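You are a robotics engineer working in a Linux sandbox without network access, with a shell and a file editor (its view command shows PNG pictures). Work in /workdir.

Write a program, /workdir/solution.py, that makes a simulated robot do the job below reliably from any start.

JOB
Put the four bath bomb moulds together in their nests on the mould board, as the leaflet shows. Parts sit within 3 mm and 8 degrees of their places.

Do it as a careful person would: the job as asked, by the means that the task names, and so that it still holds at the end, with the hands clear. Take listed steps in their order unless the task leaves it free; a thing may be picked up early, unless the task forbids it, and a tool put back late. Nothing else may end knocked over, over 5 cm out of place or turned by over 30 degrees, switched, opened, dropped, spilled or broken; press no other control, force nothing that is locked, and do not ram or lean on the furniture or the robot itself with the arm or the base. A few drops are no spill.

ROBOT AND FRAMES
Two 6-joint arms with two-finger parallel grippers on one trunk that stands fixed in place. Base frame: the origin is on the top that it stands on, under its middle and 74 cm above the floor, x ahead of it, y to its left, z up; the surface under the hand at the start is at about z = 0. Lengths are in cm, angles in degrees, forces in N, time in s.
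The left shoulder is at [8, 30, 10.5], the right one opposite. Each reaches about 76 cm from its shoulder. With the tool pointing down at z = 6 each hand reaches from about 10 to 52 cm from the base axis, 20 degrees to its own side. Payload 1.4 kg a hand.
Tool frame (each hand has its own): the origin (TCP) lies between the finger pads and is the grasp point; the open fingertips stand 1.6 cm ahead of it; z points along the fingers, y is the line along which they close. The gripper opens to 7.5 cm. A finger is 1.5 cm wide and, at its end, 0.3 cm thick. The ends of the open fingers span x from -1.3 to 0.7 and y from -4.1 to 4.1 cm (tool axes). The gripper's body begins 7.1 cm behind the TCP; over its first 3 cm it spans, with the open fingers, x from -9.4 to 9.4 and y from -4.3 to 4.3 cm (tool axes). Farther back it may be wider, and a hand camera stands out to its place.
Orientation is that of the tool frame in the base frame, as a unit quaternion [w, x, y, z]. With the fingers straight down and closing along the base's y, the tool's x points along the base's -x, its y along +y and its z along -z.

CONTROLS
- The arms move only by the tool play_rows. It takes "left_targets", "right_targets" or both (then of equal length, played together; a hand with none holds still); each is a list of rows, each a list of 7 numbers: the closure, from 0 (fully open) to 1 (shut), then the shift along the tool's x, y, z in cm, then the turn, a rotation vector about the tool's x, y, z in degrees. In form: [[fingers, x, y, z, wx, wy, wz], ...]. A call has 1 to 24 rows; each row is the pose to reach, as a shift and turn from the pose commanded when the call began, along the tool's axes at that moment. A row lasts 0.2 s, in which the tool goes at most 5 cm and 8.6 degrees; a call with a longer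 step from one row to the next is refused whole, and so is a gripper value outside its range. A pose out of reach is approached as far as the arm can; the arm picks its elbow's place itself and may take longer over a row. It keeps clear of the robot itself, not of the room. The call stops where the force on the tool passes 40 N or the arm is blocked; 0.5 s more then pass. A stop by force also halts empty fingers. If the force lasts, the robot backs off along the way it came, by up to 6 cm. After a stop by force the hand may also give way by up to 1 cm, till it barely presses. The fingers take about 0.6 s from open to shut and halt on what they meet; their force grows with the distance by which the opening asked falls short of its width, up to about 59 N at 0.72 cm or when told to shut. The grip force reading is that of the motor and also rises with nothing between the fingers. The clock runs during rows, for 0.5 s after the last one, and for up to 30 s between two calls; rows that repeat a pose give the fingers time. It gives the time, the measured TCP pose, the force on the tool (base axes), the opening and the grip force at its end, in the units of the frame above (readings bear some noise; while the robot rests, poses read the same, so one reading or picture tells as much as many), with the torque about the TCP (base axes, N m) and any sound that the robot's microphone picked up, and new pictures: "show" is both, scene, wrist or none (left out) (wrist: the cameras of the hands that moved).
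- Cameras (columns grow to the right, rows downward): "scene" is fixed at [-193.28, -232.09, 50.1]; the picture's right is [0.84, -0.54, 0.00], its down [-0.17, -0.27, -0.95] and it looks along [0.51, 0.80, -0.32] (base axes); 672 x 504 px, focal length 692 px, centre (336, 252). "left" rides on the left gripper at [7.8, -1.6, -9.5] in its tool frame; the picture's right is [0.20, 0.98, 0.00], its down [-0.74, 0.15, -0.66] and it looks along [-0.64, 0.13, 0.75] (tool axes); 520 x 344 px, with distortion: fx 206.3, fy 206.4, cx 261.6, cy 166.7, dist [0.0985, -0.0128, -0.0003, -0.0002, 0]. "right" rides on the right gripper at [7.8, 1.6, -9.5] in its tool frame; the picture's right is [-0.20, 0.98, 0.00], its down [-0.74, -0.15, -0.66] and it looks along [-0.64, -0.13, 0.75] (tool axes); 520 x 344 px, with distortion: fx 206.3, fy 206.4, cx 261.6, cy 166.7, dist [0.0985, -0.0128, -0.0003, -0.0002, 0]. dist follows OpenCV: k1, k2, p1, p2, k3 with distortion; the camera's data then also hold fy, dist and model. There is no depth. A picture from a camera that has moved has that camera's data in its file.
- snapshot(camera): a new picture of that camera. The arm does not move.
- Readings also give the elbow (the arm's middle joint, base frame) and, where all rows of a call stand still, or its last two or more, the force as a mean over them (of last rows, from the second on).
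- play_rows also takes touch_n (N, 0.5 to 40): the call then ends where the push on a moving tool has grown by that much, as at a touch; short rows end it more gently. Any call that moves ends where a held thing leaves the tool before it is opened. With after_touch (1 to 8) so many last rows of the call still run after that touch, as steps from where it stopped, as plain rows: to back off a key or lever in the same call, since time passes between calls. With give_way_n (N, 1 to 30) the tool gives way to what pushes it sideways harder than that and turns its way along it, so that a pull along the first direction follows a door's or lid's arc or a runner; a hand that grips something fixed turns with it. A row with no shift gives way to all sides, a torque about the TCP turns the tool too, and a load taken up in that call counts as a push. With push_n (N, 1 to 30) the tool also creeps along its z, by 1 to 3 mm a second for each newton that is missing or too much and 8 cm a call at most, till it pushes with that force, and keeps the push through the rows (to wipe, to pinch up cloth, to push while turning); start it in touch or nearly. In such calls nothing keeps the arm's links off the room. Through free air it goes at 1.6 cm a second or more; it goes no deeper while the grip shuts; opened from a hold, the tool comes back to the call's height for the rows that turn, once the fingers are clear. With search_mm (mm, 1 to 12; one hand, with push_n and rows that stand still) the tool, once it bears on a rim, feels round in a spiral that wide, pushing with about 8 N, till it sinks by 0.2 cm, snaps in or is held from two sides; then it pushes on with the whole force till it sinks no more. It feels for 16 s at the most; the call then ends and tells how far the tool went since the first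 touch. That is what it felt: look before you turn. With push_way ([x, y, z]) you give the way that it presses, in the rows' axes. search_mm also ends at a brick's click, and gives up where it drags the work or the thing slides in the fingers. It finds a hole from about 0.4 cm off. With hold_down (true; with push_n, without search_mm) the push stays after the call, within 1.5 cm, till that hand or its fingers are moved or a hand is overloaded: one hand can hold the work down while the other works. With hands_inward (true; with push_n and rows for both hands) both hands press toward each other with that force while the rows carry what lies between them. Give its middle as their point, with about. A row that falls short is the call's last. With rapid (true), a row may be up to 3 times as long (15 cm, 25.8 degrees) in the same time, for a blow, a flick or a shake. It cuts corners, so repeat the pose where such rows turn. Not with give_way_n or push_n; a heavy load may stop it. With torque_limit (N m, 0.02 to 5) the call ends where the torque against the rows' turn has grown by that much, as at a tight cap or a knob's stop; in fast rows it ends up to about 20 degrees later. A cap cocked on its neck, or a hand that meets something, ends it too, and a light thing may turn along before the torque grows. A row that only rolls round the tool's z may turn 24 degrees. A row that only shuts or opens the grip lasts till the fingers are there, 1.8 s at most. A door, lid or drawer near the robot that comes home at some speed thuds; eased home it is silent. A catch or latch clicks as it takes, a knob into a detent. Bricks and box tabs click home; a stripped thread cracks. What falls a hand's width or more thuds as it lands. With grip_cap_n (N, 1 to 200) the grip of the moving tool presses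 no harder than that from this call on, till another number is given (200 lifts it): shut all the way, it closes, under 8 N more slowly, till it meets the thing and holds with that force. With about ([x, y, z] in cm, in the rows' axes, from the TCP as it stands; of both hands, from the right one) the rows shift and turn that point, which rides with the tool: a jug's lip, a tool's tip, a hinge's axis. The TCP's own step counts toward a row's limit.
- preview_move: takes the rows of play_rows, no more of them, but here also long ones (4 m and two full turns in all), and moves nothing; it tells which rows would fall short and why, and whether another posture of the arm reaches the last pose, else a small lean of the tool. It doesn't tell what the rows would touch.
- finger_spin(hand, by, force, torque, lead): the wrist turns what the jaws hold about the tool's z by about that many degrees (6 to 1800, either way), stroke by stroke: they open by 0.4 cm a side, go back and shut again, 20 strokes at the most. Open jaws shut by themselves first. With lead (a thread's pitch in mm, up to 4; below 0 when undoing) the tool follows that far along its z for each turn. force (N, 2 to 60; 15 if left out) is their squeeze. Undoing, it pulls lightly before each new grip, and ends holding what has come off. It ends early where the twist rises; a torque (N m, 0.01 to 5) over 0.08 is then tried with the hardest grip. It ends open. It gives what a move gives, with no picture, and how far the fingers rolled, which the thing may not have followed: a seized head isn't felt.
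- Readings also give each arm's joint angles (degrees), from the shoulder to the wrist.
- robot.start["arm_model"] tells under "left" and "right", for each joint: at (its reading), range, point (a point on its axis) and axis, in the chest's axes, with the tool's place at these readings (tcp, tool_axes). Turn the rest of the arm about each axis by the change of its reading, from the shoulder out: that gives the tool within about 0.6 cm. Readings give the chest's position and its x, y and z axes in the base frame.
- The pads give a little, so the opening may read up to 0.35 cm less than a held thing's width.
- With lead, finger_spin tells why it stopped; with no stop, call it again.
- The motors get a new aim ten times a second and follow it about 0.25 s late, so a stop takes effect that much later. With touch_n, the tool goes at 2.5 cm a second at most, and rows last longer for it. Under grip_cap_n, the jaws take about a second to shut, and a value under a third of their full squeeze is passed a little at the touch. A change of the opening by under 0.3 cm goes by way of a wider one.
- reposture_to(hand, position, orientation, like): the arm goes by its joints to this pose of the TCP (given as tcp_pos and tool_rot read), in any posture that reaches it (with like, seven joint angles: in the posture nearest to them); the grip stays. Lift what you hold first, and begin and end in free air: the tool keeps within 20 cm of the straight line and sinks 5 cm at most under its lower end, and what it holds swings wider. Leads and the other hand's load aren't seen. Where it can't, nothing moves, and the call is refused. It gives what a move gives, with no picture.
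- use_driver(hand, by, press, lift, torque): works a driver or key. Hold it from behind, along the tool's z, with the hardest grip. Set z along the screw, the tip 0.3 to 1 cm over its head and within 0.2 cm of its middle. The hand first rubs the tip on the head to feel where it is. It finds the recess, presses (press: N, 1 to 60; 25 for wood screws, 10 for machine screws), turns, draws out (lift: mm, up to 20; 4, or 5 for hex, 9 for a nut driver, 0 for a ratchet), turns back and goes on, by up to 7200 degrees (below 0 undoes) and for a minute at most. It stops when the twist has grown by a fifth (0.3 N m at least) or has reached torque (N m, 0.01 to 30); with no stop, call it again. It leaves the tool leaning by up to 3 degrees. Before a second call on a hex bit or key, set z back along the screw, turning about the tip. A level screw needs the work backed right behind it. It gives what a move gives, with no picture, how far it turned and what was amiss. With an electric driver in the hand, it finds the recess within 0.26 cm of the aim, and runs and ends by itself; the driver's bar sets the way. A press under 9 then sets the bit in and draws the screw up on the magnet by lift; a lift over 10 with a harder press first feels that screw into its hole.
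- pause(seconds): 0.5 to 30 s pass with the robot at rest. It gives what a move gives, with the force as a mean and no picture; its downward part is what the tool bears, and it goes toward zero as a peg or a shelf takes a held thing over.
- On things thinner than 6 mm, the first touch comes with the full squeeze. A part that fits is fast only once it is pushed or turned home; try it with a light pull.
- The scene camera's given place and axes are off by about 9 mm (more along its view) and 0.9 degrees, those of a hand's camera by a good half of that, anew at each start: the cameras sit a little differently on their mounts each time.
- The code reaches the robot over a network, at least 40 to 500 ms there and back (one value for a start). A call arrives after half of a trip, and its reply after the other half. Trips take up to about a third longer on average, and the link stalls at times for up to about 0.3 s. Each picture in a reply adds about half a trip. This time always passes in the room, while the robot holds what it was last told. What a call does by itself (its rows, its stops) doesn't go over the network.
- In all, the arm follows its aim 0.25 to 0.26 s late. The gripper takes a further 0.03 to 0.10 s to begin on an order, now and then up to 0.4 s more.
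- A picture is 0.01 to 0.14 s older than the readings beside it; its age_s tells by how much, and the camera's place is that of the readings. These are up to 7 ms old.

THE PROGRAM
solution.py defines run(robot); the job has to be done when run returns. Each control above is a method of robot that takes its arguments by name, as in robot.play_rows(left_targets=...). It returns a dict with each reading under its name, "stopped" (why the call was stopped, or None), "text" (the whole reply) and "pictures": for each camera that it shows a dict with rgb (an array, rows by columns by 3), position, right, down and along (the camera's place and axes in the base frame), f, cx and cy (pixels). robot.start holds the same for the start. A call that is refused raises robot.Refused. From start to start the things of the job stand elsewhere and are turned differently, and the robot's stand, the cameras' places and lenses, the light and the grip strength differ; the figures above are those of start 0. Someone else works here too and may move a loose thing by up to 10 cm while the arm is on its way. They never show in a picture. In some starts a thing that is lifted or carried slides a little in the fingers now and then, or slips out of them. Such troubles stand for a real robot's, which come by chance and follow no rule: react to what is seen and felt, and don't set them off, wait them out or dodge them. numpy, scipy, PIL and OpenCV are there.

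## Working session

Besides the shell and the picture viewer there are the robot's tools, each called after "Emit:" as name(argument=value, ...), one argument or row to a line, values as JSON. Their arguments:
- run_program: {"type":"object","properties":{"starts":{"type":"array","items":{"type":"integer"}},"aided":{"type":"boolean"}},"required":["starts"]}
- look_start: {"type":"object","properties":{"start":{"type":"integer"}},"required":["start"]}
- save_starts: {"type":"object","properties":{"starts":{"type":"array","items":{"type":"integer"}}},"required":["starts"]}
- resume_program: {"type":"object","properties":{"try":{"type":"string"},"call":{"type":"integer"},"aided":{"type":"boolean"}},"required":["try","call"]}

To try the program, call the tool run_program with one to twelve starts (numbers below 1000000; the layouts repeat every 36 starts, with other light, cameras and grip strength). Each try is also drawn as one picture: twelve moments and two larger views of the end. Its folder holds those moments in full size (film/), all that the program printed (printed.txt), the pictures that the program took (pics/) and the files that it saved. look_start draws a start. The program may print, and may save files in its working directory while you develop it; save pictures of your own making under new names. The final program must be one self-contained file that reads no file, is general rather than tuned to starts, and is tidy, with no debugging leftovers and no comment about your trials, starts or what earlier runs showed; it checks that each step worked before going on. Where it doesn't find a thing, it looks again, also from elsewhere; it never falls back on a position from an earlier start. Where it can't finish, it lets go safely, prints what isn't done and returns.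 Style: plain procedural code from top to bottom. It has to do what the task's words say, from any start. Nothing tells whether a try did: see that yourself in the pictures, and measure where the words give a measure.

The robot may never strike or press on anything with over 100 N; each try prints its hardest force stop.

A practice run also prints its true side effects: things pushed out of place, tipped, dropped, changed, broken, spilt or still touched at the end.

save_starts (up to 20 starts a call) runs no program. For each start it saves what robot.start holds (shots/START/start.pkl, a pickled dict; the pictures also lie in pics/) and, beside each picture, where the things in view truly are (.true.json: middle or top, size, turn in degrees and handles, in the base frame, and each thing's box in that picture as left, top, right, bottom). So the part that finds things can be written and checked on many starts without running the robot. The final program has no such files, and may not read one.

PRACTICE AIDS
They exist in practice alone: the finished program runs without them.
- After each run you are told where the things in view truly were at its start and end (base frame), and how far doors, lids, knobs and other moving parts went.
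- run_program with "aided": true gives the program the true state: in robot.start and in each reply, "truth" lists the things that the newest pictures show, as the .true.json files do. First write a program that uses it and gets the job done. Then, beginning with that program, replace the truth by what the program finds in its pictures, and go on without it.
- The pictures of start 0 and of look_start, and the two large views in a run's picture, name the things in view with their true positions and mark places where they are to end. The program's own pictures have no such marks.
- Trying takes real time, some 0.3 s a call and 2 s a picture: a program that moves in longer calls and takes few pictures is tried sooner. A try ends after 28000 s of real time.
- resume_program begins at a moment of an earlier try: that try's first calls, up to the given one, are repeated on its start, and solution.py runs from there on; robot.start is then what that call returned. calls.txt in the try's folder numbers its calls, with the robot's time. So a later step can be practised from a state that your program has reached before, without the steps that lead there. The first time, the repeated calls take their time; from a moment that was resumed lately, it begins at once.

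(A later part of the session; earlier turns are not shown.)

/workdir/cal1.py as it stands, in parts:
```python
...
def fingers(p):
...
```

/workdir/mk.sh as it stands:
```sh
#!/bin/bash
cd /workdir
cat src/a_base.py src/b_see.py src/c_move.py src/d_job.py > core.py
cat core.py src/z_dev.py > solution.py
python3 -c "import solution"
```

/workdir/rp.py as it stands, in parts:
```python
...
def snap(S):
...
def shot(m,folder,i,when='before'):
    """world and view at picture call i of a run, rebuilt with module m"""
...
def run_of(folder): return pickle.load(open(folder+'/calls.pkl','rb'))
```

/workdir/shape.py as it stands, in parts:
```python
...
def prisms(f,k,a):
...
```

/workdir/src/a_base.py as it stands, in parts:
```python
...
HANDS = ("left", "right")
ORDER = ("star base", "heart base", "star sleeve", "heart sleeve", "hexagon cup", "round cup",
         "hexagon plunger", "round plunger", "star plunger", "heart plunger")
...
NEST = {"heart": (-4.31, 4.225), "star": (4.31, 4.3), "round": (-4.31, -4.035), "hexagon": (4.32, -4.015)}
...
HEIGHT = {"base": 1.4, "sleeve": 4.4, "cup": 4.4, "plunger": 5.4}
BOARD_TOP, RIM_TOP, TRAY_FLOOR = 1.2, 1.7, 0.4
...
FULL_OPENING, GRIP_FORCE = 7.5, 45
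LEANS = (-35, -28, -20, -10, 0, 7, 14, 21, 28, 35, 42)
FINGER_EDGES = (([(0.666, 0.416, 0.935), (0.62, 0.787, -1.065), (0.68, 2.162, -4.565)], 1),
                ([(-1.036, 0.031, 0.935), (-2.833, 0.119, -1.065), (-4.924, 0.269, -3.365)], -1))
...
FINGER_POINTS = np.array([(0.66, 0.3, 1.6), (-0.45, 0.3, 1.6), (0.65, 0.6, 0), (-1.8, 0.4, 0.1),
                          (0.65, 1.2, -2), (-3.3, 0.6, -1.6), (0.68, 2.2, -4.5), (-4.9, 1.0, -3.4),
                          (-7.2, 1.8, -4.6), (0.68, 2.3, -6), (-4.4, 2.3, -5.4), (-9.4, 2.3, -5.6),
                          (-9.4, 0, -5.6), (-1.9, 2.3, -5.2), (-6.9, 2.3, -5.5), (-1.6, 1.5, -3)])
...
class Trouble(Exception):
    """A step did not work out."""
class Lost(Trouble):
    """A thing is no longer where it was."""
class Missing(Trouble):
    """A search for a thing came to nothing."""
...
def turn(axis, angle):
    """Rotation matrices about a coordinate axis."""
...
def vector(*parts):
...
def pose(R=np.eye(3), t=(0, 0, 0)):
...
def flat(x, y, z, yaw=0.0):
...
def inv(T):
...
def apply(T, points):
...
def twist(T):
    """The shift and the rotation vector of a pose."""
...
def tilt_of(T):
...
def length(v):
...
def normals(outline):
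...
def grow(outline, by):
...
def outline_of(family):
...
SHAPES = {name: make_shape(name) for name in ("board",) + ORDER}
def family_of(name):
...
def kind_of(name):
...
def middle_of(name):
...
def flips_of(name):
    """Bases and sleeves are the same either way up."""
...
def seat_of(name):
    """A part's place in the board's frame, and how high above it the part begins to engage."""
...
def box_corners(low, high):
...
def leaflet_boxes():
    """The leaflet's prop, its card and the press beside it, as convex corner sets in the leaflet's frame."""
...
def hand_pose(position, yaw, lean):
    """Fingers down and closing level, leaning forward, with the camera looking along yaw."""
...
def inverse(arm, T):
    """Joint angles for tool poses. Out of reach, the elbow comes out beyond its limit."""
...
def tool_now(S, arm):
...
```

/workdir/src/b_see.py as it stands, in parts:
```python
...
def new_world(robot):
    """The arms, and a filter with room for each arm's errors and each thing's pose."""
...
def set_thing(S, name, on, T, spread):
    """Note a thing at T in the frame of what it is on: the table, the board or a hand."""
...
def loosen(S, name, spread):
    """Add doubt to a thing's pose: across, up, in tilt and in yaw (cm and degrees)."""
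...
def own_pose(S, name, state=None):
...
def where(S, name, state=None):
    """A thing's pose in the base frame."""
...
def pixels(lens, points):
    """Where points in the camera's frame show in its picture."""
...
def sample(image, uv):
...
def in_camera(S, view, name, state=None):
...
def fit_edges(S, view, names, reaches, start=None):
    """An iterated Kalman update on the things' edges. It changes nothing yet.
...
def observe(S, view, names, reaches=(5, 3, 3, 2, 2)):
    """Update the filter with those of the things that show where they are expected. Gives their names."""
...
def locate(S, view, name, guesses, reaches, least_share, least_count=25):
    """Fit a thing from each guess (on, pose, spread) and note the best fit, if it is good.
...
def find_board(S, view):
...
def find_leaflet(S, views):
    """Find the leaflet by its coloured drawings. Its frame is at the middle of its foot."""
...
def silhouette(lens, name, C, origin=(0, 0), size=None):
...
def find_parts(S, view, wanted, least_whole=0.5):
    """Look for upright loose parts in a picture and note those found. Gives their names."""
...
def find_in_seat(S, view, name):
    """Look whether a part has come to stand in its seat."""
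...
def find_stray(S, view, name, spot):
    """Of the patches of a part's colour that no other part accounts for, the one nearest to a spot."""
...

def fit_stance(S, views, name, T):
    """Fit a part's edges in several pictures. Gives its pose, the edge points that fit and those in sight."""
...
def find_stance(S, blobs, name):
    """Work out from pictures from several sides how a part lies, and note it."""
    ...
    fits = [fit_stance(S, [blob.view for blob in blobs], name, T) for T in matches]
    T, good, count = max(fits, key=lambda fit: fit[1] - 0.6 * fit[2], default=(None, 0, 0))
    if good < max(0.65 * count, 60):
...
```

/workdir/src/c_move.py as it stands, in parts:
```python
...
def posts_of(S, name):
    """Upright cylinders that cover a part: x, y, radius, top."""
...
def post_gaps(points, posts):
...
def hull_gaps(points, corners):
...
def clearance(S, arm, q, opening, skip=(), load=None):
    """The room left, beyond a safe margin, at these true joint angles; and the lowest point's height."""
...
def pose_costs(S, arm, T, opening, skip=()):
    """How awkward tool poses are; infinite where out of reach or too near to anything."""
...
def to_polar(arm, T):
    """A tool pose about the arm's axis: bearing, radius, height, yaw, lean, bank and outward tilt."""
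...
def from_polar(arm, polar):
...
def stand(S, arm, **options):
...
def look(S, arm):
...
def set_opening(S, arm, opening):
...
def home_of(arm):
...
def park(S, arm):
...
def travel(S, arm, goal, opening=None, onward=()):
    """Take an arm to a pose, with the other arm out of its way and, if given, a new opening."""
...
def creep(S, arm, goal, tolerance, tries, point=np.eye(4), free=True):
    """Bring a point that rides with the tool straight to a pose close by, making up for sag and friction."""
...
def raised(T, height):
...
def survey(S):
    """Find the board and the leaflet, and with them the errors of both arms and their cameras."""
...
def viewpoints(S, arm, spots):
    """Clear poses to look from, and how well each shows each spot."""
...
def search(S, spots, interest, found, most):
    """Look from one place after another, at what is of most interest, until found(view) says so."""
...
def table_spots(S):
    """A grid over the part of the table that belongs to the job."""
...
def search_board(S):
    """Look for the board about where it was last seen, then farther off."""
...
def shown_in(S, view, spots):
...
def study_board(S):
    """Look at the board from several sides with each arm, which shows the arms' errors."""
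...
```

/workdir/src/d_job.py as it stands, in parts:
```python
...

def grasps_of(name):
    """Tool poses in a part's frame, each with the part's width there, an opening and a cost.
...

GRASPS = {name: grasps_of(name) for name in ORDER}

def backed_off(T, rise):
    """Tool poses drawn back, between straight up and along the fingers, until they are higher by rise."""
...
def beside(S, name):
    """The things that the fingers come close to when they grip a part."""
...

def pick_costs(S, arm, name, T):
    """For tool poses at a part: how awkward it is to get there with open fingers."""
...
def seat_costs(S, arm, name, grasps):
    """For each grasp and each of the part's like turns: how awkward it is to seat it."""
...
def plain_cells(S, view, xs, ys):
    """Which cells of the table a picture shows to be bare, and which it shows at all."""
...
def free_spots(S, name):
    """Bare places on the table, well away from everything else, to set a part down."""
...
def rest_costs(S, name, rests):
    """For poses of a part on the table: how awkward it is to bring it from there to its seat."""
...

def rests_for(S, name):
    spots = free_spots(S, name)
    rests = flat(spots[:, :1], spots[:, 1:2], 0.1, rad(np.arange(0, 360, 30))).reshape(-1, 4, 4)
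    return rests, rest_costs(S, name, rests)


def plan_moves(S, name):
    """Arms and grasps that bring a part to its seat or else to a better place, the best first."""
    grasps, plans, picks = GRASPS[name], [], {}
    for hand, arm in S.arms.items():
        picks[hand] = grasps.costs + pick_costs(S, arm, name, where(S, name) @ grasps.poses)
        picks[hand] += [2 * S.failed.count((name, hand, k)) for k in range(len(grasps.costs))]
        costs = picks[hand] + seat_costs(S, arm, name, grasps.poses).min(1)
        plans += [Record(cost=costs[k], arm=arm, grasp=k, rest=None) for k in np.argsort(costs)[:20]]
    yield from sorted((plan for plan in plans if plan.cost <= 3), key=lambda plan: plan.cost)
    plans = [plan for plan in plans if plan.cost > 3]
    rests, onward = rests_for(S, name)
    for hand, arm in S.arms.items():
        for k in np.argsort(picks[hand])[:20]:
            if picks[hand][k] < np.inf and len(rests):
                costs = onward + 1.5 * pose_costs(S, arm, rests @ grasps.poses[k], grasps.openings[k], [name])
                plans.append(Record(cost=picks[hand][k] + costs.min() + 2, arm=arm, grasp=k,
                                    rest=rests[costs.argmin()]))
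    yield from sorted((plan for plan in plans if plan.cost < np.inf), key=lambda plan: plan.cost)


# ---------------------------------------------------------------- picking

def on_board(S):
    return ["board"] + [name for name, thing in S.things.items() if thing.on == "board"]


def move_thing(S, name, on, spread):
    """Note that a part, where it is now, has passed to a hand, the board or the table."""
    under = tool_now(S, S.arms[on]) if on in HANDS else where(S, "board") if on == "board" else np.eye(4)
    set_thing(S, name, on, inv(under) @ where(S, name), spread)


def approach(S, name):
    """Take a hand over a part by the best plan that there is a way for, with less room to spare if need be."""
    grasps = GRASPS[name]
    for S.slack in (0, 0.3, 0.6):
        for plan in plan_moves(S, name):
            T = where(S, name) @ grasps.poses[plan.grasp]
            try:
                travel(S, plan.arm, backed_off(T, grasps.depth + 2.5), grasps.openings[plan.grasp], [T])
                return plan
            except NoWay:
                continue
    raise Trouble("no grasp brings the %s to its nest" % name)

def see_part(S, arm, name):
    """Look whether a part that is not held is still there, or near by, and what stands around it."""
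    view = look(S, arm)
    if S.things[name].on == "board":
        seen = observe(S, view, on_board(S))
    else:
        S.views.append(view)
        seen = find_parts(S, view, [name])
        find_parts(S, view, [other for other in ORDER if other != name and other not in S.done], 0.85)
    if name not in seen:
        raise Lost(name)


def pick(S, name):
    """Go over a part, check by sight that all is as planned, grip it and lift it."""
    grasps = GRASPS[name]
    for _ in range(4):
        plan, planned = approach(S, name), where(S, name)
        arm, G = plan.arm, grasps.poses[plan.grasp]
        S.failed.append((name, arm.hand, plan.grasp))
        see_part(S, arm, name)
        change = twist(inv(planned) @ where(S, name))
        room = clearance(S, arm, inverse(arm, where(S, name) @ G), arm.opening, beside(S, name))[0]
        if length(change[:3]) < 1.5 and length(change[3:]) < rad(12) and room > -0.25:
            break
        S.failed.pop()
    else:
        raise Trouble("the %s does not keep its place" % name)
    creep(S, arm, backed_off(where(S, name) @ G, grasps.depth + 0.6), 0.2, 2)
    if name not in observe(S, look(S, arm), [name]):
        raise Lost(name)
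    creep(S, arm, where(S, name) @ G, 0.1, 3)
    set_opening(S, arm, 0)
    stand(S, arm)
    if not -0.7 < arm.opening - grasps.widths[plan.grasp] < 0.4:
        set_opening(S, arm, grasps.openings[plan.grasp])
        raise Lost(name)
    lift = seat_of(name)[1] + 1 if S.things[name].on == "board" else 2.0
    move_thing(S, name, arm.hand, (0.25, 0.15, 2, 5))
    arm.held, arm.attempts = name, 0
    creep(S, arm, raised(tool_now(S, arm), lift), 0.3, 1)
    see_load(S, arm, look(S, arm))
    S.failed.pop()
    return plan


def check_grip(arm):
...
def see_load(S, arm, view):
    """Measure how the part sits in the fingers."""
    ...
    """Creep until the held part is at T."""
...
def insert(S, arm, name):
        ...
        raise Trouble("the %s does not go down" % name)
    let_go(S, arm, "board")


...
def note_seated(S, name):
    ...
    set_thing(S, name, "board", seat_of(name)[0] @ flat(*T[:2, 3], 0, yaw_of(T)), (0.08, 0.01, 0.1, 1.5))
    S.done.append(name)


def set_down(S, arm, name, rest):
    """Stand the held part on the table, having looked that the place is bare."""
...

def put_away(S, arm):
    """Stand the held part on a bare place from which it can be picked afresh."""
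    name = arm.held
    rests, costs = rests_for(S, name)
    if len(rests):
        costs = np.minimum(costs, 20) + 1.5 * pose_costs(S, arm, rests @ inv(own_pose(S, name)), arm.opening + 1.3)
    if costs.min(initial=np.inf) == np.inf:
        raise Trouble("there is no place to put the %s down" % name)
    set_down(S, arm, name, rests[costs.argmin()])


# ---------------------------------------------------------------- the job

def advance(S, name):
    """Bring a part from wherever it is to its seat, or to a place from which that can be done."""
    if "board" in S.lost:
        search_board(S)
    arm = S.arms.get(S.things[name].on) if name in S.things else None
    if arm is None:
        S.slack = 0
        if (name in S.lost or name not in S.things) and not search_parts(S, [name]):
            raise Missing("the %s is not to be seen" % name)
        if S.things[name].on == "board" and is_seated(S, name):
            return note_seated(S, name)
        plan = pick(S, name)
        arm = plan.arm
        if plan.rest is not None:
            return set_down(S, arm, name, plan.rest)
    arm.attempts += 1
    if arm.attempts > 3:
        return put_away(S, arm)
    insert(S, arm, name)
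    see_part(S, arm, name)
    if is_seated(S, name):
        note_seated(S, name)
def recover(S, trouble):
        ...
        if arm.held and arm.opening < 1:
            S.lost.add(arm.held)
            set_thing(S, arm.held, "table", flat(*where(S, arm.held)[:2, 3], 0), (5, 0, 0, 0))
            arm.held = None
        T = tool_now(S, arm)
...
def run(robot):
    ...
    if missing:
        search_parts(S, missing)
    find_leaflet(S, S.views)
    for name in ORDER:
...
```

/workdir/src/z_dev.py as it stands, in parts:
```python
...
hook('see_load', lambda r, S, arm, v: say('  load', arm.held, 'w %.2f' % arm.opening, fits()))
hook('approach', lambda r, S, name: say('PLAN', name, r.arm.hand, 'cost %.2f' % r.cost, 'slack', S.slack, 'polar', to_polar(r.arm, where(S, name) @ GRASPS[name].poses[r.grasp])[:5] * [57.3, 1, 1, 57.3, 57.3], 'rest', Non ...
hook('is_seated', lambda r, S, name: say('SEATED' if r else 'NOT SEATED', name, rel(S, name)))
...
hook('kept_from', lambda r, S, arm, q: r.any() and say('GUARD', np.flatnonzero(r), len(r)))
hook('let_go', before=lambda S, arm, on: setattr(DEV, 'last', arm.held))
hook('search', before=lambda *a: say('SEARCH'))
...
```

View /workdir/tmp/m.png

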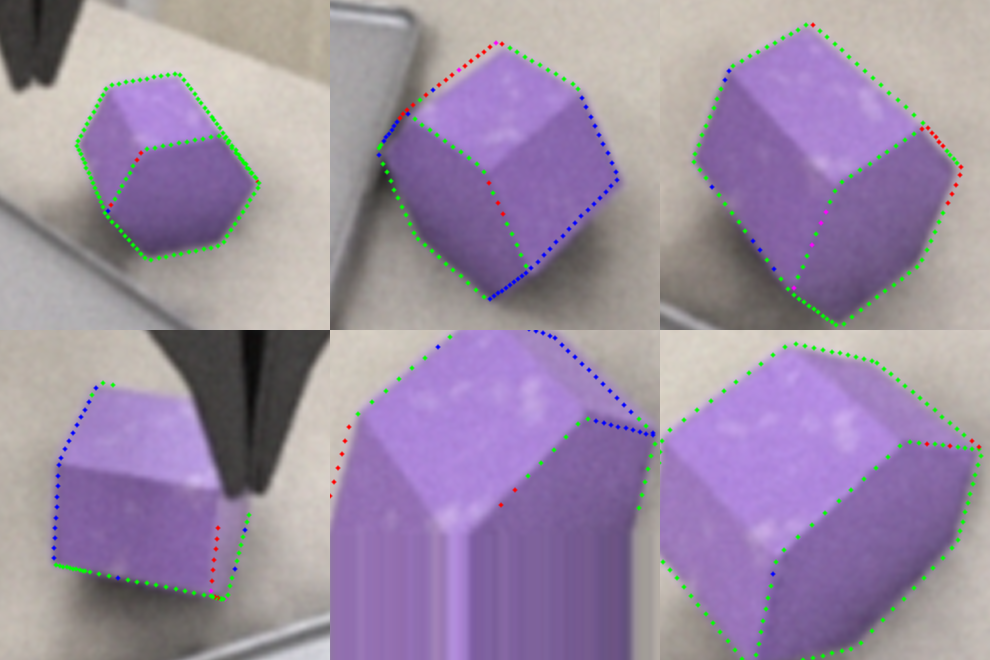

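```bash
cd /workdir; export OMP_NUM_THREADS=1 OPENBLAS_NUM_THREADS=1; cat > tmp/f3.py <<'EOF'
import sys; sys.path.insert(0,'/workdir')
from rp import *; import core as m, time
np.set_printoptions(precision=2,suppress=True,linewidth=200)
def hollow(S,view,name):
    C=m.in_camera(S,view,name); eye=m.inv(C)[:3,3]; ol=m.outline_of(m.family_of(name)); out=[]
    for z,sign in ((0,-1),(4.4,1)):
        facing=sign*(eye[2]-z)/m.length(eye-(0,0,z))
        if facing>0.2:
            rings=[m.grow(ol,by) for by in (0.22,-0.3)]
            pts=np.array([np.c_[np.vstack([r*(1-s)+np.roll(r,1,0)*s for s in (.2,.4,.6,.8)]),np.full(4*len(r),z)] for r in rings])
            uv=m.pixels(view.arm.lens,m.apply(C,pts.reshape(-1,3))).reshape(2,-1,2)
            g=m.sample(view.image.mean(2),uv); ok=(m.sample(view.free.astype(np.uint8),uv)>0).all(0)
            if ok.mean()>.3:
                c=np.log((g[1]+5)/(g[0]+5))[ok]
                out.append('end %d facing %.2f d %.0f ok %.1f  %s abs-med %.2f'%(sign,facing,m.length(eye),ok.mean(),np.percentile(c,[10,30,50,70,90]),np.median(abs(c))))
    return out
F='runs/013_start9'; D=run_of(F); n='hexagon cup'
S,_=shot(m,F,217); S.things.pop(n,None)
vs=[shot(m,F,i)[1] for i in (209,211,217)]
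m.find_stance(S,[m.find_stray(S,v,n,np.array([33,-37,2])) for v in vs],n); T=m.where(S,n)
for i in (209,211,213,217,229,242,281,292,304):
    S,v=shot(m,F,i); m.set_thing(S,n,'table',T,(.3,.3,1,1)); f=m.fit_edges(S,v,[n],(4,3,2,2)); S.state=f.state
    print(i,hollow(S,v,n))
    m.set_thing(S,n,'table',T@m.middle_of(n)@m.pose(m.turn(1,np.pi))@m.inv(m.middle_of(n)),(.3,.3,1,1)); f=m.fit_edges(S,v,[n],(4,3,2,2)); S.state=f.state
    print('   flipped',hollow(S,v,n))
for F in ('runs/014_start1','runs/012_start20'):
  D=run_of(F);k=0
  for i in sorted(D['shots'])[14:45:2]:
    S,v=shot(m,F,i,'after')
    for n in ('hexagon cup','round cup'):
        if n in S.things and S.things[n].on=='table':
            m.loosen(S,n,(.5,.1,0,3)); f=m.fit_edges(S,v,[n],(6,4,3,2,2))
            if f.fits[n][0]>40 and f.fits[n][1]>.7: S.state=f.state; print(F[5:8],i,n,hollow(S,v,n))
EOF
python3 tmp/f3.py
```

```text
209 ['end -1 facing 0.70 d 33 ok 1.0  [-0.15 -0.08 -0.05 -0.03  0.06] abs-med 0.06']
   flipped ['end 1 facing 0.73 d 36 ok 1.0  [-0.2  -0.16 -0.1  -0.07  0.07] abs-med 0.12']
211 ['end -1 facing 0.46 d 27 ok 1.0  [-0.13 -0.04 -0.01  0.05  0.09] abs-med 0.06']
   flipped ['end 1 facing 0.50 d 30 ok 1.0  [-0.18 -0.12 -0.04  0.03  0.1 ] abs-med 0.09']
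213 ['end -1 facing 0.77 d 34 ok 1.0  [-0.15 -0.07 -0.05 -0.02  0.1 ] abs-med 0.07']
   flipped ['end 1 facing 0.81 d 38 ok 1.0  [-0.18 -0.1  -0.08 -0.04  0.12] abs-med 0.10']
217 ['end -1 facing 0.40 d 26 ok 1.0  [-0.15 -0.06 -0.04 -0.01  0.05] abs-med 0.05']
   flipped ['end 1 facing 0.44 d 28 ok 1.0  [-0.17 -0.14 -0.05 -0.01  0.06] abs-med 0.08']
229 ['end -1 facing 0.60 d 25 ok 0.6  [-0.14 -0.07 -0.03  0.    0.07] abs-med 0.06']
   flipped ['end 1 facing 0.63 d 28 ok 0.6  [-0.2  -0.13 -0.08 -0.03  0.07] abs-med 0.08']
242 ['end -1 facing 0.52 d 24 ok 0.5  [-0.06 -0.03 -0.02 -0.01  0.  ] abs-med 0.02']
   flipped ['end 1 facing 0.55 d 27 ok 0.5  [-0.16 -0.13 -0.07 -0.04 -0.02] abs-med 0.07']
281 ['end -1 facing 0.45 d 27 ok 1.0  [-0.1  -0.04 -0.02  0.05  0.09] abs-med 0.06']
   flipped ['end 1 facing 0.49 d 30 ok 1.0  [-0.15 -0.11 -0.05  0.05  0.09] abs-med 0.08']
292 ['end -1 facing 0.61 d 28 ok 1.0  [-0.12 -0.06 -0.04 -0.02  0.06] abs-med 0.05']
   flipped ['end 1 facing 0.65 d 31 ok 1.0  [-0.19 -0.13 -0.07 -0.05  0.05] abs-med 0.08']
304 ['end -1 facing 0.49 d 22 ok 1.0  [-0.11 -0.04 -0.01  0.01  0.05] abs-med 0.03']
   flipped ['end 1 facing 0.53 d 25 ok 1.0  [-0.17 -0.11 -0.03 -0.01  0.03] abs-med 0.04']
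014 105 round cup ['end 1 facing 0.38 d 22 ok 1.0  [-1.17 -1.05 -0.85 -0.59 -0.4 ] abs-med 0.85']
014 109 round cup ['end 1 facing 0.30 d 21 ok 1.0  [-1.19 -1.   -0.83 -0.35 -0.16] abs-med 0.83']
014 127 hexagon cup ['end 1 facing 0.24 d 31 ok 0.8  [-0.81 -0.58 -0.48 -0.45 -0.23] abs-med 0.48']
014 134 hexagon cup []
014 138 hexagon cup []
```

```bash
cd /workdir/tmp; cat > p4.py <<'EOF'
from ed import *
func('b_see.py','fit_stance','''
def right_way_round(S, view, name):
    """Evidence, from -1 to 1, that a cup's end in sight is as expected: darker inside the rim only if open."""
    C, outline = in_camera(S, view, name), outline_of(family_of(name))
    rings = np.array([grow(outline, 0.22), grow(outline, -0.3)])
    rings = np.hstack([rings + s * (np.roll(rings, 1, 1) - rings) for s in (0.25, 0.5, 0.75)])
    for z, sign in ((0, -1), (HEIGHT["cup"], 1)):
        eye = inv(C)[:3, 3] - (0, 0, z)
        uv = pixels(view.arm.lens, apply(C, vector(rings[..., 0], rings[..., 1], z)))
        rim, inside = sample(view.image.mean(2), uv) + 5
        shown = sample(view.free.astype(np.uint8), uv).all(0)
        if sign * eye[2] > 0.2 * length(eye) and shown.mean() > 0.3:
            return sign * np.clip(np.median(abs(np.log(inside / rim))[shown]) / 0.1 - 1.8, -1, 1)
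    return 0


def fit_stance(S, views, name, T):
    """Fit a part's edges in several pictures: its pose, the points that fit, those in sight and a score."""
    before, slot = (S.things, S.state, S.cov), S.slots[name]
    S.things, S.state, S.cov = (kept.copy() for kept in before)
    for reaches, spread in (((8, 6, 4, 3, 3), (0.5, 0.5, 8, 10)), ((3, 2, 2), (0.1, 0.1, 1.5, 1.5))):
        set_thing(S, name, "table", T, spread)
        good = count = evidence = 0
        for view in views:
            loosen(S, name, (0.2, 0.2, 0.5, 0.5))
            fit = fit_edges(S, view, [name], reaches)
            S.state[slot], S.cov[slot, slot] = fit.state[slot], fit.cov[slot, slot]
            good, count = good + np.prod(fit.fits[name]), count + fit.fits[name][0]
            evidence += right_way_round(S, view, name) if kind_of(name) == "cup" else 0
        T = where(S, name)
    S.things, S.state, S.cov = before
    return T, good, count, good - 0.6 * count + 20 * evidence
''')
sub('b_see.py','''    T, good, count = max(fits, key=lambda fit: fit[1] - 0.6 * fit[2], default=(None, 0, 0))''',
'''    T, good, count, _ = max(fits, key=lambda fit: fit[3], default=(None, 0, 0, 0))''')
func('c_move.py','search_parts','''
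def examine(S, name, blob):
    """Look at a stray patch of a part's colour from several sides. Tells whether it is that part."""
    options = [(arm, *viewpoints(S, arm, blob.at[None])) for arm in S.arms.values()]
    arm, poses, shows = max(options, key=lambda option: option[2].sum() * (1 + (option[0] is blob.view.arm)))
    ways = (poses @ arm.mount)[:, :3, 3] - blob.at
    worth = shows[:, 0] * np.clip(22 / length(ways), 0, 1)
    ways /= length(ways)[:, None]
    blobs = []
    for _ in range(6):
        if len(blobs) == 4 or worth.max(initial=0) == 0:
            break
        k = worth.argmax()
        worth *= np.minimum(length(ways - ways[k]), 1)
        with suppress(Trouble):
            travel(S, arm, poses[k], FULL_OPENING)
            seen = find_stray(S, look(S, arm), name, blob.at)
            if seen is None or length(seen.at - blob.at) > 9:
                worth *= 0.5 * bool(blobs)
            else:
                blobs.append(seen)
    return len(blobs) > 1 and find_stance(S, blobs, name)


def search_parts(S, names):
    """Look for upright parts where the pictures so far showed the table least well."""
    spots = table_spots(S)
    interest = np.prod([1 - 0.7 * shown_in(S, view, spots) for view in S.views], 0)

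    def found(view):
        find_parts(S, view, ORDER, 0.85)
        return all(name in S.things for name in names)

    search(S, spots, interest, found, 12)


def search_part(S, name):
    """Look for a part, however it lies: first about where it was last seen, then all over the table."""
    spots, examined = table_spots(S), []
    last = where(S, name)[:3, 3] if name in S.things else where(S, "board")[:3, 3]
    interest = 1 + 60 * np.exp(-(length(spots - last) / 11) ** 2) * (name in S.things)
    S.things.pop(name, None)
    S.lost.discard(name)

    def found(view):
        if name in find_parts(S, view, ORDER, 0.85) or find_in_seat(S, view, name):
            return True
        blob = find_stray(S, view, name, last)
        if blob is None or blob.reach > 42 or length(spots - blob.at).min() > 7:
            return False
        if len(examined) > 5 or sum(length(blob.at - spot) < 6 for spot in examined) > 1:
            return False
        examined.append(blob.at)
        return examine(S, name, blob)

    if not search(S, spots, interest, found, 22):
        raise Missing("the %s is not to be seen" % name)
''')
sub('d_job.py','''        search_parts(S, missing)
''','''        search_parts(S, missing)
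''')

func('d_job.py','grasps_of','''
def grip_lines(name):
    """The lines along which a part can be gripped: angle, middle between the pads, width and cost."""
    family, kind = name.split()
    outline = SHAPES[name].prisms[2 if kind == "plunger" else 0][0]
    if kind == "plunger" or family == "round":
        return [(rad(angle), outline.mean(0), np.ptp(outline[:, 0]), 0) for angle in range(0, 180, 15)]
    lines = []
    for angle, cost in {"heart": [(41, 0), (-41, 0), (0, 0.4), (90, 1), (17, 1.2), (-17, 1.2), (67, 1.6), (-67, 1.6)],
                        "hexagon": [(30 * k, 1.6 * (k % 2 == 0)) for k in range(6)],
                        "star": [(72 * k, 0) for k in range(5)]}[family]:
        axes = turn(2, rad(angle))[:2, :2]
        across, along = (outline @ axes).T
        ends = [along[across > across.max() - 0.04], along[across < across.min() + 0.04]]
        centre = axes @ [(across.max() + across.min()) / 2, (max(map(min, ends)) + min(map(max, ends))) / 2]
        lines.append((rad(angle), centre, np.ptp(across), cost))
    return lines


def grasp_table(rows, depth):
    """Tool poses in a part's frame, each with the part's width there, an opening and a cost."""
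    poses, widths, spares, costs = map(np.array, zip(*rows))
    return Record(poses=poses, widths=widths, openings=np.minimum(widths + spares, FULL_OPENING), costs=costs,
                  depth=depth)


def top_grasps(name):
    """Grasps from above. For tight places some have a narrow opening, or the hand banked to one side."""
    kind, rows = kind_of(name), []
    depth, spare, bank = {"base": (0.8, 2.2, 8), "plunger": (1.15, 3.6, 12)}.get(kind, (2.2, 2.2, 12))
    styles = [(spare, 0, 0), (1.1, 0, 0.7), (1.5, rad(bank), 2), (1.5, -rad(bank), 2)]
    for (angle, centre, width, cost), side, lean, (spare, bank, extra) in product(
            grip_lines(name), rad([90, -90]), rad(LEANS), styles):
        G = flat(0, 0, 0, angle + side) @ pose(turn(0, bank)) @ hand_pose((0, 0, 0), 0, lean)
        pad, tips = apply(G, [(-0.15, 0, 1.6 - depth / 2)])[0], apply(G, FINGER_POINTS[:2] * (1, 0, 1))
        G[:3, 3] = (*(centre - pad[:2]), HEIGHT[kind] - depth - tips[:, 2].min())
        rows.append((G, width, spare, cost + extra + ((lean - rad(14)) / rad(28)) ** 2))
    return grasp_table(rows, depth)


def side_grasps(name):
    """Grasps at the waist, or at a plunger's knob, for a part that has fallen over."""
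    plunger, rows = kind_of(name) == "plunger", []
    height = 4.6 if plunger else HEIGHT[kind_of(name)] / 2
    for (angle, centre, width, cost), side, lean, (spare, extra) in product(
            grip_lines(name), rad([90, -90]), rad(SIDE_LEANS), ((2.2 + 1.4 * plunger, 0), (1.2, 0.7))):
        if lean > rad(-80) or not plunger:
            G = hand_pose((*centre, height), angle + side, lean) @ pose(t=(0.1, 0, -0.5 - 0.2 * plunger))
            rows.append((G, width, spare, cost / 2 + extra))
    return grasp_table(rows, 3.7)
''')
sub('d_job.py','GRASPS = {name: grasps_of(name) for name in ORDER}','GRASPS = {name: top_grasps(name) for name in ORDER}\nSIDE_GRASPS = {name: side_grasps(name) for name in ORDER}')
sub('a_base.py','''FINGER_EDGES =''','''SIDE_LEANS = (-150, -138, -110, -90, -77, -69, -62, -55, -45, 45, 55, 65, 73, 80, 90, 110, 140, 152)
FINGER_EDGES =''')
func('d_job.py','pick_costs','''
def pick_costs(S, arm, name, grasps):
    """For each grasp: how awkward it is to get there with open fingers. Those that failed count as worse."""
    T, skip = where(S, name) @ grasps.poses, beside(S, name)
    costs = (grasps.costs + pose_costs(S, arm, T, grasps.openings, skip) + (T[:, 2, 1] / 0.25) ** 2 * (name in S.astray)
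             + 0.5 * pose_costs(S, arm, backed_off(T, grasps.depth + 2.5), grasps.openings, skip))
    for failed_name, hand, G in S.failed:
        if (failed_name, hand) == (name, arm.hand):
            costs += 2 * (abs(grasps.poses - G).max((1, 2)) < 0.2)
    return np.where(T[:, 2, 2] < -0.55, costs, np.inf)
''')
func('d_job.py','rests_for','''
def rests_for(S, name):
    """Upright poses on bare places, and how awkward it is to go on from each."""
    spots = free_spots(S, name)
    rests = flat(spots[:, :1], spots[:, 1:2], 0, rad(np.arange(0, 360, 30))).reshape(-1, 4, 4)
    return rests, np.minimum(rest_costs(S, name, rests), 20)


def tipped(name, G, tilt):
    """The pose of a part that is held at G, tipped about the line between the pads, just above the table."""
    line = np.arctan2(G[1, 1], G[0, 1])
    T = pose(turn(2, line) @ turn(0, tilt) @ turn(2, -line)) @ inv(middle_of(name))
    return raised(T, 0.1 - apply(T, SHAPES[name].points)[:, 2].min())


def righting_costs(S, name, rests):
    """For poses of a part that lies alike in all of them: how awkward it is to grip it so as to stand it up."""
    grasps, best = SIDE_GRASPS[name], np.full(len(rests), 20.0)
    T = rests[0] @ grasps.poses
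    fitting = (abs(T[:, 2, 1]) < 0.1) & (T[:, 2, 2] < -0.7) & (grasps.poses[:, 2, 2] < -0.3)
    for arm, k in product(S.arms.values(), np.flatnonzero(fitting)[::2]):
        best = np.minimum(best, pose_costs(S, arm, rests @ grasps.poses[k], grasps.openings[k], [name]))
    return best


def plan_release(S, arm, name, G, width, rests, onward, thorough):
    """The best way to set down a part held at G: upright, tipped so little that it rights itself, or lying."""
    best = Record(cost=np.inf)
    for (tilt, cost), sign, flip in product(RELEASE_TILTS, (1, -1), flips_of(name)):
        T = rests @ tipped(name, inv(flip) @ G, sign * rad(tilt)) @ inv(flip)
        if len(T) and cost + onward.min() < best.cost and (T[0] @ G)[2, 2] < -0.5 and (tilt or sign > 0):
            costs = cost + 1.5 * pose_costs(S, arm, T @ G, min(width + 2.2, FULL_OPENING), [name])
            costs += onward if tilt < 45 else righting_costs(S, name, T) if thorough else onward.min()
            k = costs.argmin()
            if costs[k] < best.cost:
                best = Record(cost=costs[k], T=T[k], upright=tilt < 45, rest=rests[k] if tilt < 45 else T[k])
    return best
''')
sub('a_base.py','''FINGER_EDGES =''','''RELEASE_TILTS = ((0, 0), (12, 0.7), (21, 1.4), (30, 2.5), (90, 10), (107, 11))
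FINGER_EDGES =''')
func('d_job.py','plan_moves','''
def plan_moves(S, name):
    """Arms and grasps that bring a part to its seat or else to a better place, the best first."""
    fallen = tilt_of(where(S, name)) > rad(40)
    grasps, plans = (SIDE_GRASPS if fallen else GRASPS)[name], []
    picks = {hand: pick_costs(S, arm, name, grasps) for hand, arm in S.arms.items()}

    def plan(cost, hand, k, direct):
        return Record(cost=cost, arm=S.arms[hand], G=grasps.poses[k], width=grasps.widths[k],
                      opening=grasps.openings[k], depth=grasps.depth, direct=direct)

    for hand in () if fallen else HANDS:
        costs = picks[hand] + seat_costs(S, S.arms[hand], name, grasps.poses).min(1)
        plans += [plan(costs[k], hand, k, True) for k in np.argsort(costs)[:20]]
    plans.sort(key=lambda plan: plan.cost)
    while plans and plans[0].cost <= 3:
        yield plans.pop(0)
    rests, onward = rests_for(S, name)
    for hand, arm in S.arms.items():
        for k in np.argsort(picks[hand])[:30 if fallen else 20]:
            if picks[hand][k] < np.inf:
                release = plan_release(S, arm, name, grasps.poses[k], grasps.widths[k], rests, onward, False)
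                plans.append(plan(picks[hand][k] + release.cost + 2, hand, k, False))
    yield from sorted((plan for plan in plans if plan.cost < np.inf), key=lambda plan: plan.cost)
''')
func('d_job.py','approach','''
def approach(S, name):
    """Take a hand over a part by the best plan that there is a way for, with less room to spare if need be."""
    for S.slack in (0, 0.3, 0.6):
        for plan in plan_moves(S, name):
            T = where(S, name) @ plan.G
            with suppress(NoWay):
                travel(S, plan.arm, backed_off(T, plan.depth + 2.5), plan.opening, [T])
                return plan
    raise Trouble("no grasp brings the %s to its nest" % name)
''')
func('d_job.py','see_part','''
def see_part(S, arm, name):
    """Look whether a part that is not held is still there, or near by, and what stands around it."""
    view = look(S, arm)
    S.views.append(view)
    if S.things[name].on == "board":
        seen = name in observe(S, view, on_board(S))
    elif name in S.astray:
        seen = locate(S, view, name, [("table", where(S, name), (0.8, 0.8, 5, 8))], (16, 12, 8, 5, 3, 3, 2, 2), 0.62)
    else:
        seen = name in find_parts(S, view, [name])
        find_parts(S, view, [other for other in ORDER if other != name], 0.85)
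    if not seen:
        raise Lost(name)
''')
func('d_job.py','pick','''
def pick(S, name):
    """Go over a part, check by sight that all is as planned, grip it and lift it."""
    for _ in range(4):
        plan, planned = approach(S, name), where(S, name)
        arm = plan.arm
        S.failed.append((name, arm.hand, plan.G))
        see_part(S, arm, name)
        change = twist(inv(planned) @ where(S, name))
        room = clearance(S, arm, inverse(arm, where(S, name) @ plan.G), arm.opening, beside(S, name))[0]
        if length(change[:3]) < 1.5 and length(change[3:]) < rad(12) and room > -0.25:
            break
        S.failed.pop()
    else:
        raise Trouble("the %s does not keep its place" % name)
    creep(S, arm, backed_off(where(S, name) @ plan.G, plan.depth + 0.6), 0.2, 2)
    if name not in observe(S, look(S, arm), [name]):
        raise Lost(name)
    creep(S, arm, where(S, name) @ plan.G, 0.1, 3)
    set_opening(S, arm, 0)
    stand(S, arm)
    if not -0.7 - 0.3 * (name in S.astray) < arm.opening - plan.width < 0.4:
        set_opening(S, arm, plan.opening)
        S.astray.add(name)
        raise Lost(name)
    lift = max(BOARD_TOP + seat_of(name)[0][2, 3] + seat_of(name)[1] - where(S, name)[2, 3], 1)
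    lift = lift if S.things[name].on == "board" else 2.0
    move_thing(S, name, arm.hand, (0.25, 0.15, 2, 5 + 7 * (name in S.astray)))
    arm.held, arm.attempts = name, 0 if plan.direct else 3
    creep(S, arm, raised(tool_now(S, arm), lift), 0.3, 1)
    see_load(S, arm, look(S, arm))
    S.failed.pop()
''')
func('d_job.py','let_go','''
def let_go(S, arm, spare, rise):
    """Open the fingers and draw them out over the part."""
    arm.held = None
    set_opening(S, arm, arm.opening + spare)
    stand(S, arm)
    creep(S, arm, backed_off(tool_now(S, arm), rise), 0.5, 1)
''')
sub('d_job.py','''    let_go(S, arm, "board")
''','''    move_thing(S, name, "board", (0.12, 0.15, 1.5, 3))
    let_go(S, arm, 1.3, GRASPS[name].depth + 2.5)
''')
func('d_job.py','set_down','')
func('d_job.py','put_away','''
def put_away(S, arm):
    """Set the held part down on a place that is seen to be bare, from which it can be picked afresh."""
    name = arm.held
    plan = plan_release(S, arm, name, inv(own_pose(S, name)), arm.opening, *rests_for(S, name), True)
    if plan.cost == np.inf:
        S.slack = min(S.slack + 0.3, 0.6)
        raise Trouble("there is no place to put the %s down" % name)
    T, spot = plan.T @ inv(own_pose(S, name)), (plan.rest @ middle_of(name))[:2, 3]
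    S.shunned.append((*spot, 0, 9))
    over = raised(T, np.arange(7, 2, -1.0))
    travel(S, arm, over[np.argmax(pose_costs(S, arm, over, arm.opening) < np.inf)], None, [T])
    view = look(S, arm)
    check_grip(arm)
    with suppress(Trouble):
        see_load(S, arm, view)
    view.free &= cv2.dilate(silhouette(arm.lens, name, in_camera(S, view, name)).astype(np.uint8),
                            np.ones((17, 17))) == 0
    bare, shown = plain_cells(S, view, *(spot[:, None] + np.arange(-2.5, 2.6, 0.5)))
    if (shown & ~bare).sum() > 25 and arm.attempts < 7:
        raise Trouble("the place for the %s is taken" % name)
    carry(S, arm, raised(plan.T, 1.2), 0.2, 2)
    carry(S, arm, plan.T, 0.1, 2, False)
    S.shunned.pop()
    set_thing(S, name, "table", plan.rest, (1, 0.1, 0.1 if plan.upright else 5, 8))
    (S.astray.discard if plan.upright else S.astray.add)(name)
    let_go(S, arm, 2.2, 5)
''')
func('d_job.py','advance','''
def advance(S, name):
    """Bring a part from wherever it is to its seat, or to a place from which that can be done."""
    if "board" in S.lost:
        search_board(S)
    if name not in S.things or S.things[name].on not in HANDS:
        S.slack = 0
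        if name in S.lost or name not in S.things:
            search_part(S, name)
        if S.things[name].on == "board" and is_seated(S, name):
            return note_seated(S, name)
        pick(S, name)
    arm = S.arms[S.things[name].on]
    arm.attempts += 1
    if arm.attempts > 3:
        return put_away(S, arm)
    insert(S, arm, name)
    see_part(S, arm, name)
    if is_seated(S, name):
        note_seated(S, name)
''')
sub('d_job.py','''            S.lost.add(arm.held)
''','''            S.lost.add(arm.held)
            S.astray.add(arm.held)
''')
sub('d_job.py','''    S.done.append(name)
''','''    S.done.append(name)
    S.astray.discard(name)
''')
func('d_job.py','run','''
def find_all(S):
    """Look round for the board, the leaflet and the parts."""
    survey(S)
    study_board(S)
    for view in S.views:
        find_parts(S, view, ORDER, 0.85)
    if not all(name in S.things for name in ORDER):
        search_parts(S)
    find_leaflet(S, S.views)


def check_board(S):
    """Look over the board again, and strike off the parts that do not show in their seats."""
    unseen = {name for name in S.done if kind_of(name) != "base"}

    def found(view):
        for name in unseen:
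            loosen(S, name, (0.05, 0.15, 1, 1))
        seen = observe(S, view, on_board(S)) or find_board(S, view) and observe(S, view, on_board(S))
        unseen.difference_update(name for name in seen or () if name in unseen and is_seated(S, name))
        return not unseen

    spots = apply(where(S, "board"), [(*at, 4) for at in NEST.values()])
    search(S, spots, np.ones(len(spots)), found, 6)
    S.done = [name for name in S.done if name not in unseen]
    S.lost |= unseen


def wind_up(S):
    """Set down what is still held and take the hands well away."""
    for arm, S.slack in product(S.arms.values(), (0, 0.3, 0.6)):
        with suppress(Trouble):
            if arm.held:
                arm.attempts += 3
                put_away(S, arm)
            park(S, arm)


def run(robot):
    S = new_world(robot)
    try:
        find_all(S)
        for _ in range(2):
            if len(S.done) < len(ORDER) and all(put_in_place(S, name) for name in ORDER):
                check_board(S)
            else:
                break
        wind_up(S)
    except Trouble as trouble:
        print(trouble)
    left = [name for name in ORDER if name not in S.done]
    print("Not in place: %s." % ", ".join(left) if left else "All four moulds are put together.")
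''')
sub('c_move.py','def search_parts(S, names):','def search_parts(S):')
sub('c_move.py','return all(name in S.things for name in names)','return all(name in S.things for name in ORDER)')
sub('z_dev.py',''''polar', to_polar(r.arm, where(S, name) @ GRASPS[name].poses[r.grasp])[:5] * [57.3, 1, 1, 57.3, 57.3], 'rest', None if r.rest is None else r.rest[:2, 3]))''',
 ''''polar', to_polar(r.arm, where(S, name) @ r.G)[:6] * [57.3, 1, 1, 57.3, 57.3, 57.3], 'theta %.0f' % np.degrees(np.arccos(-r.G[2, 2])), 'direct', r.direct))
hook('plan_release', lambda r, S, arm, name, G, w, rests, onward, thorough: thorough and say('RELEASE', r.cost, r.cost < 99 and (r.T[:3, 3], round(np.degrees(tilt_of(r.T))), to_polar(arm, r.T @ G)[:6] * [57.3, 1, 1, 57.3, 57.3, 57.3])))
hook('find_stray', lambda r, S, v, name, spot: r and say('  stray', r.at, 'reach %.0f area %.0f whole %.2f' % (r.reach, r.area, r.whole)))
hook('find_stance', lambda r, S, blobs, name: say('STANCE', r, r and (S.things[name].on, (where(S, name) @ middle_of(name))[:3, 3], where(S, name)[:3, 2], round(np.degrees(tilt_of(where(S, name))))), fits(), 'truth', {k: v for k, v in DEV.truth.get(name.replace(' ', ' mould '), {}).items() if k in ('centre', 'tilt', 'yaw')}))
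hook('find_in_seat', lambda r, S, v, name: r and say('IN SEAT', name, fits()))''')
sub('z_dev.py',"before=lambda S, arm, on: setattr","before=lambda S, arm, *a: setattr")
EOF
python3 p4.py; cd ..; ./mk.sh; grep -n "lift" src/d_job.py
```

```text
236:    """Go over a part, check by sight that all is as planned, grip it and lift it."""
259:    lift = max(BOARD_TOP + seat_of(name)[0][2, 3] + seat_of(name)[1] - where(S, name)[2, 3], 1)
260:    lift = lift if S.things[name].on == "board" else 2.0
263:    creep(S, arm, raised(tool_now(S, arm), lift), 0.3, 1)
```

```bash
cd /workdir/tmp; cat > p5.py <<'EOF'
from ed import *
sub('d_job.py','''    lift = max(BOARD_TOP + seat_of(name)[0][2, 3] + seat_of(name)[1] - where(S, name)[2, 3], 1)
    lift = lift if S.things[name].on == "board" else 2.0
''','''    lift = max(seat_of(name)[1] + 1.2 - off_seat(S, name)[2, 3], 1.5) if S.things[name].on == "board" else 2.0
''')
sub('d_job.py','''        set_opening(S, arm, plan.opening)
        S.astray.add(name)
''','''        set_opening(S, arm, plan.opening)
''')
sub('c_move.py','''    S.lost.discard(name)

    def found(view):
        if name in find_parts''','''    S.lost.discard(name)
    if sum(failed[0] == name for failed in S.failed) > 1:
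        S.astray.add(name)

    def found(view):
        if len(examined) > 1:
            S.astray.discard(name)
        if name in find_parts''')
EOF
python3 p5.py; cd ..; ./mk.sh; export OMP_NUM_THREADS=1 OPENBLAS_NUM_THREADS=1; cat > tmp/f4.py <<'EOF'
import sys; sys.path.insert(0,'/workdir')
from rp import *; import core as m, time
np.set_printoptions(precision=0,suppress=True,linewidth=200)
F,i=sys.argv[1],int(sys.argv[2]); D=run_of(F)
while i not in D['shots']: i-=1
S0,_=shot(m,F,i); S0.views=[shot(m,F,k)[1] for k in sorted(D['shots']) if k<=i and D['shots'][k]['by'] in('sweep','study_board','search','see_part')]
for v in S0.views: v.arm=S0.arms[v.arm.hand]
for a in S0.arms.values(): a.q=a.aim=m.inverse(a,m.from_polar(a,m.home_of(a))); a.held=None
for n,t in list(S0.things.items()):
    if t.on in m.HANDS: del S0.things[n]
B=m.where(S0,'board'); print('board',B[:2,3],'leaflet',S0.leaflet[:2,3],'spots',len(m.free_spots(S0,'x')))
rng=np.random.default_rng(int(sys.argv[3]))
from scipy.spatial import ConvexHull
for trial in range(int(sys.argv[4])):
    S=snap(S0); n=rng.choice([x for x in m.ORDER if 'base' not in x])
    if n in S.done: S.done.remove(n)
    S.things.pop(n,None)
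    ol=m.SHAPES[n].prisms[0][0]; h=ol[ConvexHull(ol).vertices]; no=m.normals(h); L=m.length(np.roll(h,-1,0)-h); d=no[rng.choice(len(h),p=L**2/(L**2).sum())]
    tilt=180 if 'cup' in n and rng.random()<.25 else 107 if 'plunger' in n else 90
    R=m.turn(2,rng.uniform(0,6.28))@m.turn(1,m.rad(tilt))@m.turn(2,-np.arctan2(d[1],d[0]))
    while 1:
        p=np.array([rng.uniform(15,44),B[1,3]+rng.uniform(-30,30),1.]); 
        posts=[q for o in S.things if o!='board' for q in m.posts_of(S,o)]+[(*a.base[:2],8,9) for a in S.arms.values()]
        if m.post_gaps(p[None],posts)[0]>3.5 and m.hull_gaps(p[None],m.apply(B,m.box_corners((-9,-9,-5),(9,9,5))))[0]>3.5 and min(m.hull_gaps(p[None],m.apply(S.leaflet,c))[0] for c in m.leaflet_boxes())>3.5: break
    T=m.pose(R,p)@m.inv(m.middle_of(n)); T=m.raised(T,-m.apply(T,m.SHAPES[n].points)[:,2].min())
    m.set_thing(S,n,'table',T,(0,0,0,0)); S.astray={n}; t=time.time(); line='%-15s %s tilt %d head %4.0f:'%(n,p[:2],tilt,np.degrees(np.arctan2(R[1,2],R[0,2])))
    for step in range(4):
        for S.slack in (0,.3,.6):
            pl=next(m.plan_moves(S,n),None)
            if pl: break
        if not pl: line+=' NO PLAN';break
        line+=' | %s c%.1f s%.1f'%(pl.arm.hand[0],pl.cost,S.slack)
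        if pl.direct: break
        r=m.plan_release(S,pl.arm,n,pl.G,pl.width,*m.rests_for(S,n),True)
        line+=' th%.0f lean %.0f->%.0f tip %.0f'%(np.degrees(np.arccos(-pl.G[2,2])),np.degrees(m.to_polar(pl.arm,m.where(S,n)@pl.G)[4]),np.degrees(m.to_polar(pl.arm,r.T@pl.G)[4]),np.degrees(m.tilt_of(r.T)))
        T=r.rest
        if not r.upright:
            if 'plunger' not in n:
                z=T[:3,2]; T=m.pose(m.Rotation.from_rotvec(np.cross(z,[z[0],z[1],0])).as_matrix()@T[:3,:3],T[:3,3]);T=m.raised(T,-m.apply(T,m.SHAPES[n].points)[:,2].min())
        else: S.astray=set()
        m.set_thing(S,n,'table',T,(0,0,0,0))
    print(line,'%.0fs'%(time.time()-t),flush=True)
EOF
(python3 tmp/f4.py runs/013_start9 209 0 16 > tmp/o1.txt 2>&1 &) ; python3 tmp/f4.py runs/014_start1 200 1 16; sleep 5; cat tmp/o1.txt
```

```text
board [ 27. -28.] leaflet [ 42. -31.] spots 13
round cup       [ 31. -57.] tilt 180 head  -19: | r c14.0 s0.0 th138 lean 42->-31 tip 107 | r c4.3 s0.0 th45 lean 46->-33 tip 12 | r c0.3 s0.0 13s
hexagon plunger [ 21. -43.] tilt 107 head -166: | r c5.6 s0.0 th69 lean 38->-48 tip 21 | r c0.1 s0.0 4s
star sleeve     [43. -1.] tilt 90 head  175: | r c5.9 s0.0 th69 lean 21->-39 tip 30 | r c0.3 s0.0 2s
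star plunger    [ 23. -49.] tilt 107 head -165: | r c6.8 s0.0 th69 lean 38->-48 tip 21 | r c0.0 s0.0 3s
hexagon cup     [ 42. -56.] tilt 180 head -136: | r c14.8 s0.0 th138 lean 42->-31 tip 107 | r c4.4 s0.0 th55 lean 36->-34 tip 21 | r c0.2 s0.0 5s
heart plunger   [23. -8.] tilt 107 head  165: | l c5.7 s0.0 th69 lean 38->-48 tip 21 | r c0.1 s0.0 2s
hexagon plunger [19. -9.] tilt 107 head  -89: | r c5.4 s0.0 th69 lean 38->-48 tip 21 | r c0.1 s0.0 4s
hexagon plunger [ 21. -10.] tilt 107 head  -77: | r c6.2 s0.0 th69 lean 38->-48 tip 21 | r c0.1 s0.0 4s
hexagon cup     [ 23. -58.] tilt 90 head  -50: | r c6.7 s0.0 th80 lean -10->50 tip 30 | r c0.2 s0.0 3s
heart sleeve    [ 32. -57.] tilt 90 head -101: | r c5.8 s0.0 th140 lean 49->-28 tip 168 | r c0.3 s0.0 2s
round cup       [ 37. -46.] tilt 90 head  -41: | r c13.1 s0.0 th110 lean 20->20 tip 90 | l c4.1 s0.0 th45 lean 45->-33 tip 12 | r c0.3 s0.0 12s
round plunger   [ 35. -48.] tilt 107 head   23: | r c15.1 s0.0 th110 lean 3->20 tip 90 | l c3.3 s0.0 th45 lean 45->-45 tip 0 | r c0.1 s0.0 12s
hexagon plunger [ 27. -52.] tilt 107 head   94: | r c7.0 s0.0 th77 lean 30->-47 tip 30 | r c0.1 s0.0 4s
round cup       [ 22. -54.] tilt 90 head  -99: | r c5.6 s0.0 th65 lean -25->44 tip 21 | r c0.3 s0.0 8s
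heart plunger   [ 26. -52.] tilt 107 head -109: | r c8.3 s0.0 th80 lean -27->59 tip 21 | r c0.2 s0.0 1s
hexagon cup     [ 38. -13.] tilt 90 head  113: | l c6.7 s0.0 th55 lean 35->-34 tip 21 | r c0.2 s0.0 2s
board [34.  2.] leaflet [43.  2.] spots 20
star plunger    [15. 21.] tilt 107 head   15: | l c6.9 s0.0 th80 lean -27->59 tip 21 | r c0.1 s0.0 3s
round plunger   [16. 16.] tilt 107 head -142: | r c7.3 s0.0 th69 lean 38->-48 tip 21 | r c0.1 s0.0 7s
star plunger    [ 16. -21.] tilt 107 head -165: | r c9.2 s0.0 th77 lean 30->-47 tip 30 | r c0.1 s0.0 3s
heart sleeve    [44. 31.] tilt 90 head -127: | l c7.4 s0.0 th55 lean 35->-34 tip 21 | l c0.3 s0.0 3s
round cup       [19. 15.] tilt 90 head  140: | l c5.2 s0.0 th55 lean 35->-34 tip 21 | l c0.2 s0.0 10s
round plunger   [29. 25.] tilt 107 head  112: | l c7.2 s0.0 th69 lean 38->-48 tip 21 | l c0.0 s0.0 9s
star sleeve     [ 33. -23.] tilt 90 head -154: | r c3.8 s0.0 th45 lean 45->-33 tip 12 | r c0.2 s0.0 3s
heart plunger   [22. 24.] tilt 107 head  -77: | r c6.2 s0.0 th69 lean 38->-48 tip 21 | r c0.1 s0.0 2s
star sleeve     [28. 20.] tilt 90 head   54: | l c4.8 s0.0 th110 lean -20->49 tip 159 | r c0.2 s0.0 3s
star sleeve     [ 27. -16.] tilt 90 head   19: | r c5.3 s0.0 th140 lean 50->-28 tip 168 | r c0.2 s0.0 2s
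heart plunger   [ 34. -16.] tilt 107 head  107: | l c5.4 s0.0 th69 lean 38->-48 tip 21 | l c0.1 s0.0 2s
star sleeve     [18. 10.] tilt 90 head  131: | l c3.9 s0.0 th45 lean 45->-33 tip 12 | r c0.2 s0.0 3s
star plunger    [30. 19.] tilt 107 head  -17: | l c12.9 s0.0 th110 lean 3->20 tip 90 | r c3.8 s0.0 th55 lean 35->-43 tip 12 | r c0.1 s0.0 6s
heart plunger   [18. 16.] tilt 107 head  -96: | r c5.4 s0.0 th69 lean 38->-48 tip 21 | r c0.1 s0.0 2s
heart plunger   [22. 20.] tilt 107 head    5: | l c9.2 s0.0 th80 lean -27->50 tip 30 | l c0.4 s0.0 2s
heart plunger   [ 42. -26.] tilt 107 head   96: | r c9.1 s0.0 th77 lean 30->-47 tip 30 | r c0.1 s0.0 2s
```

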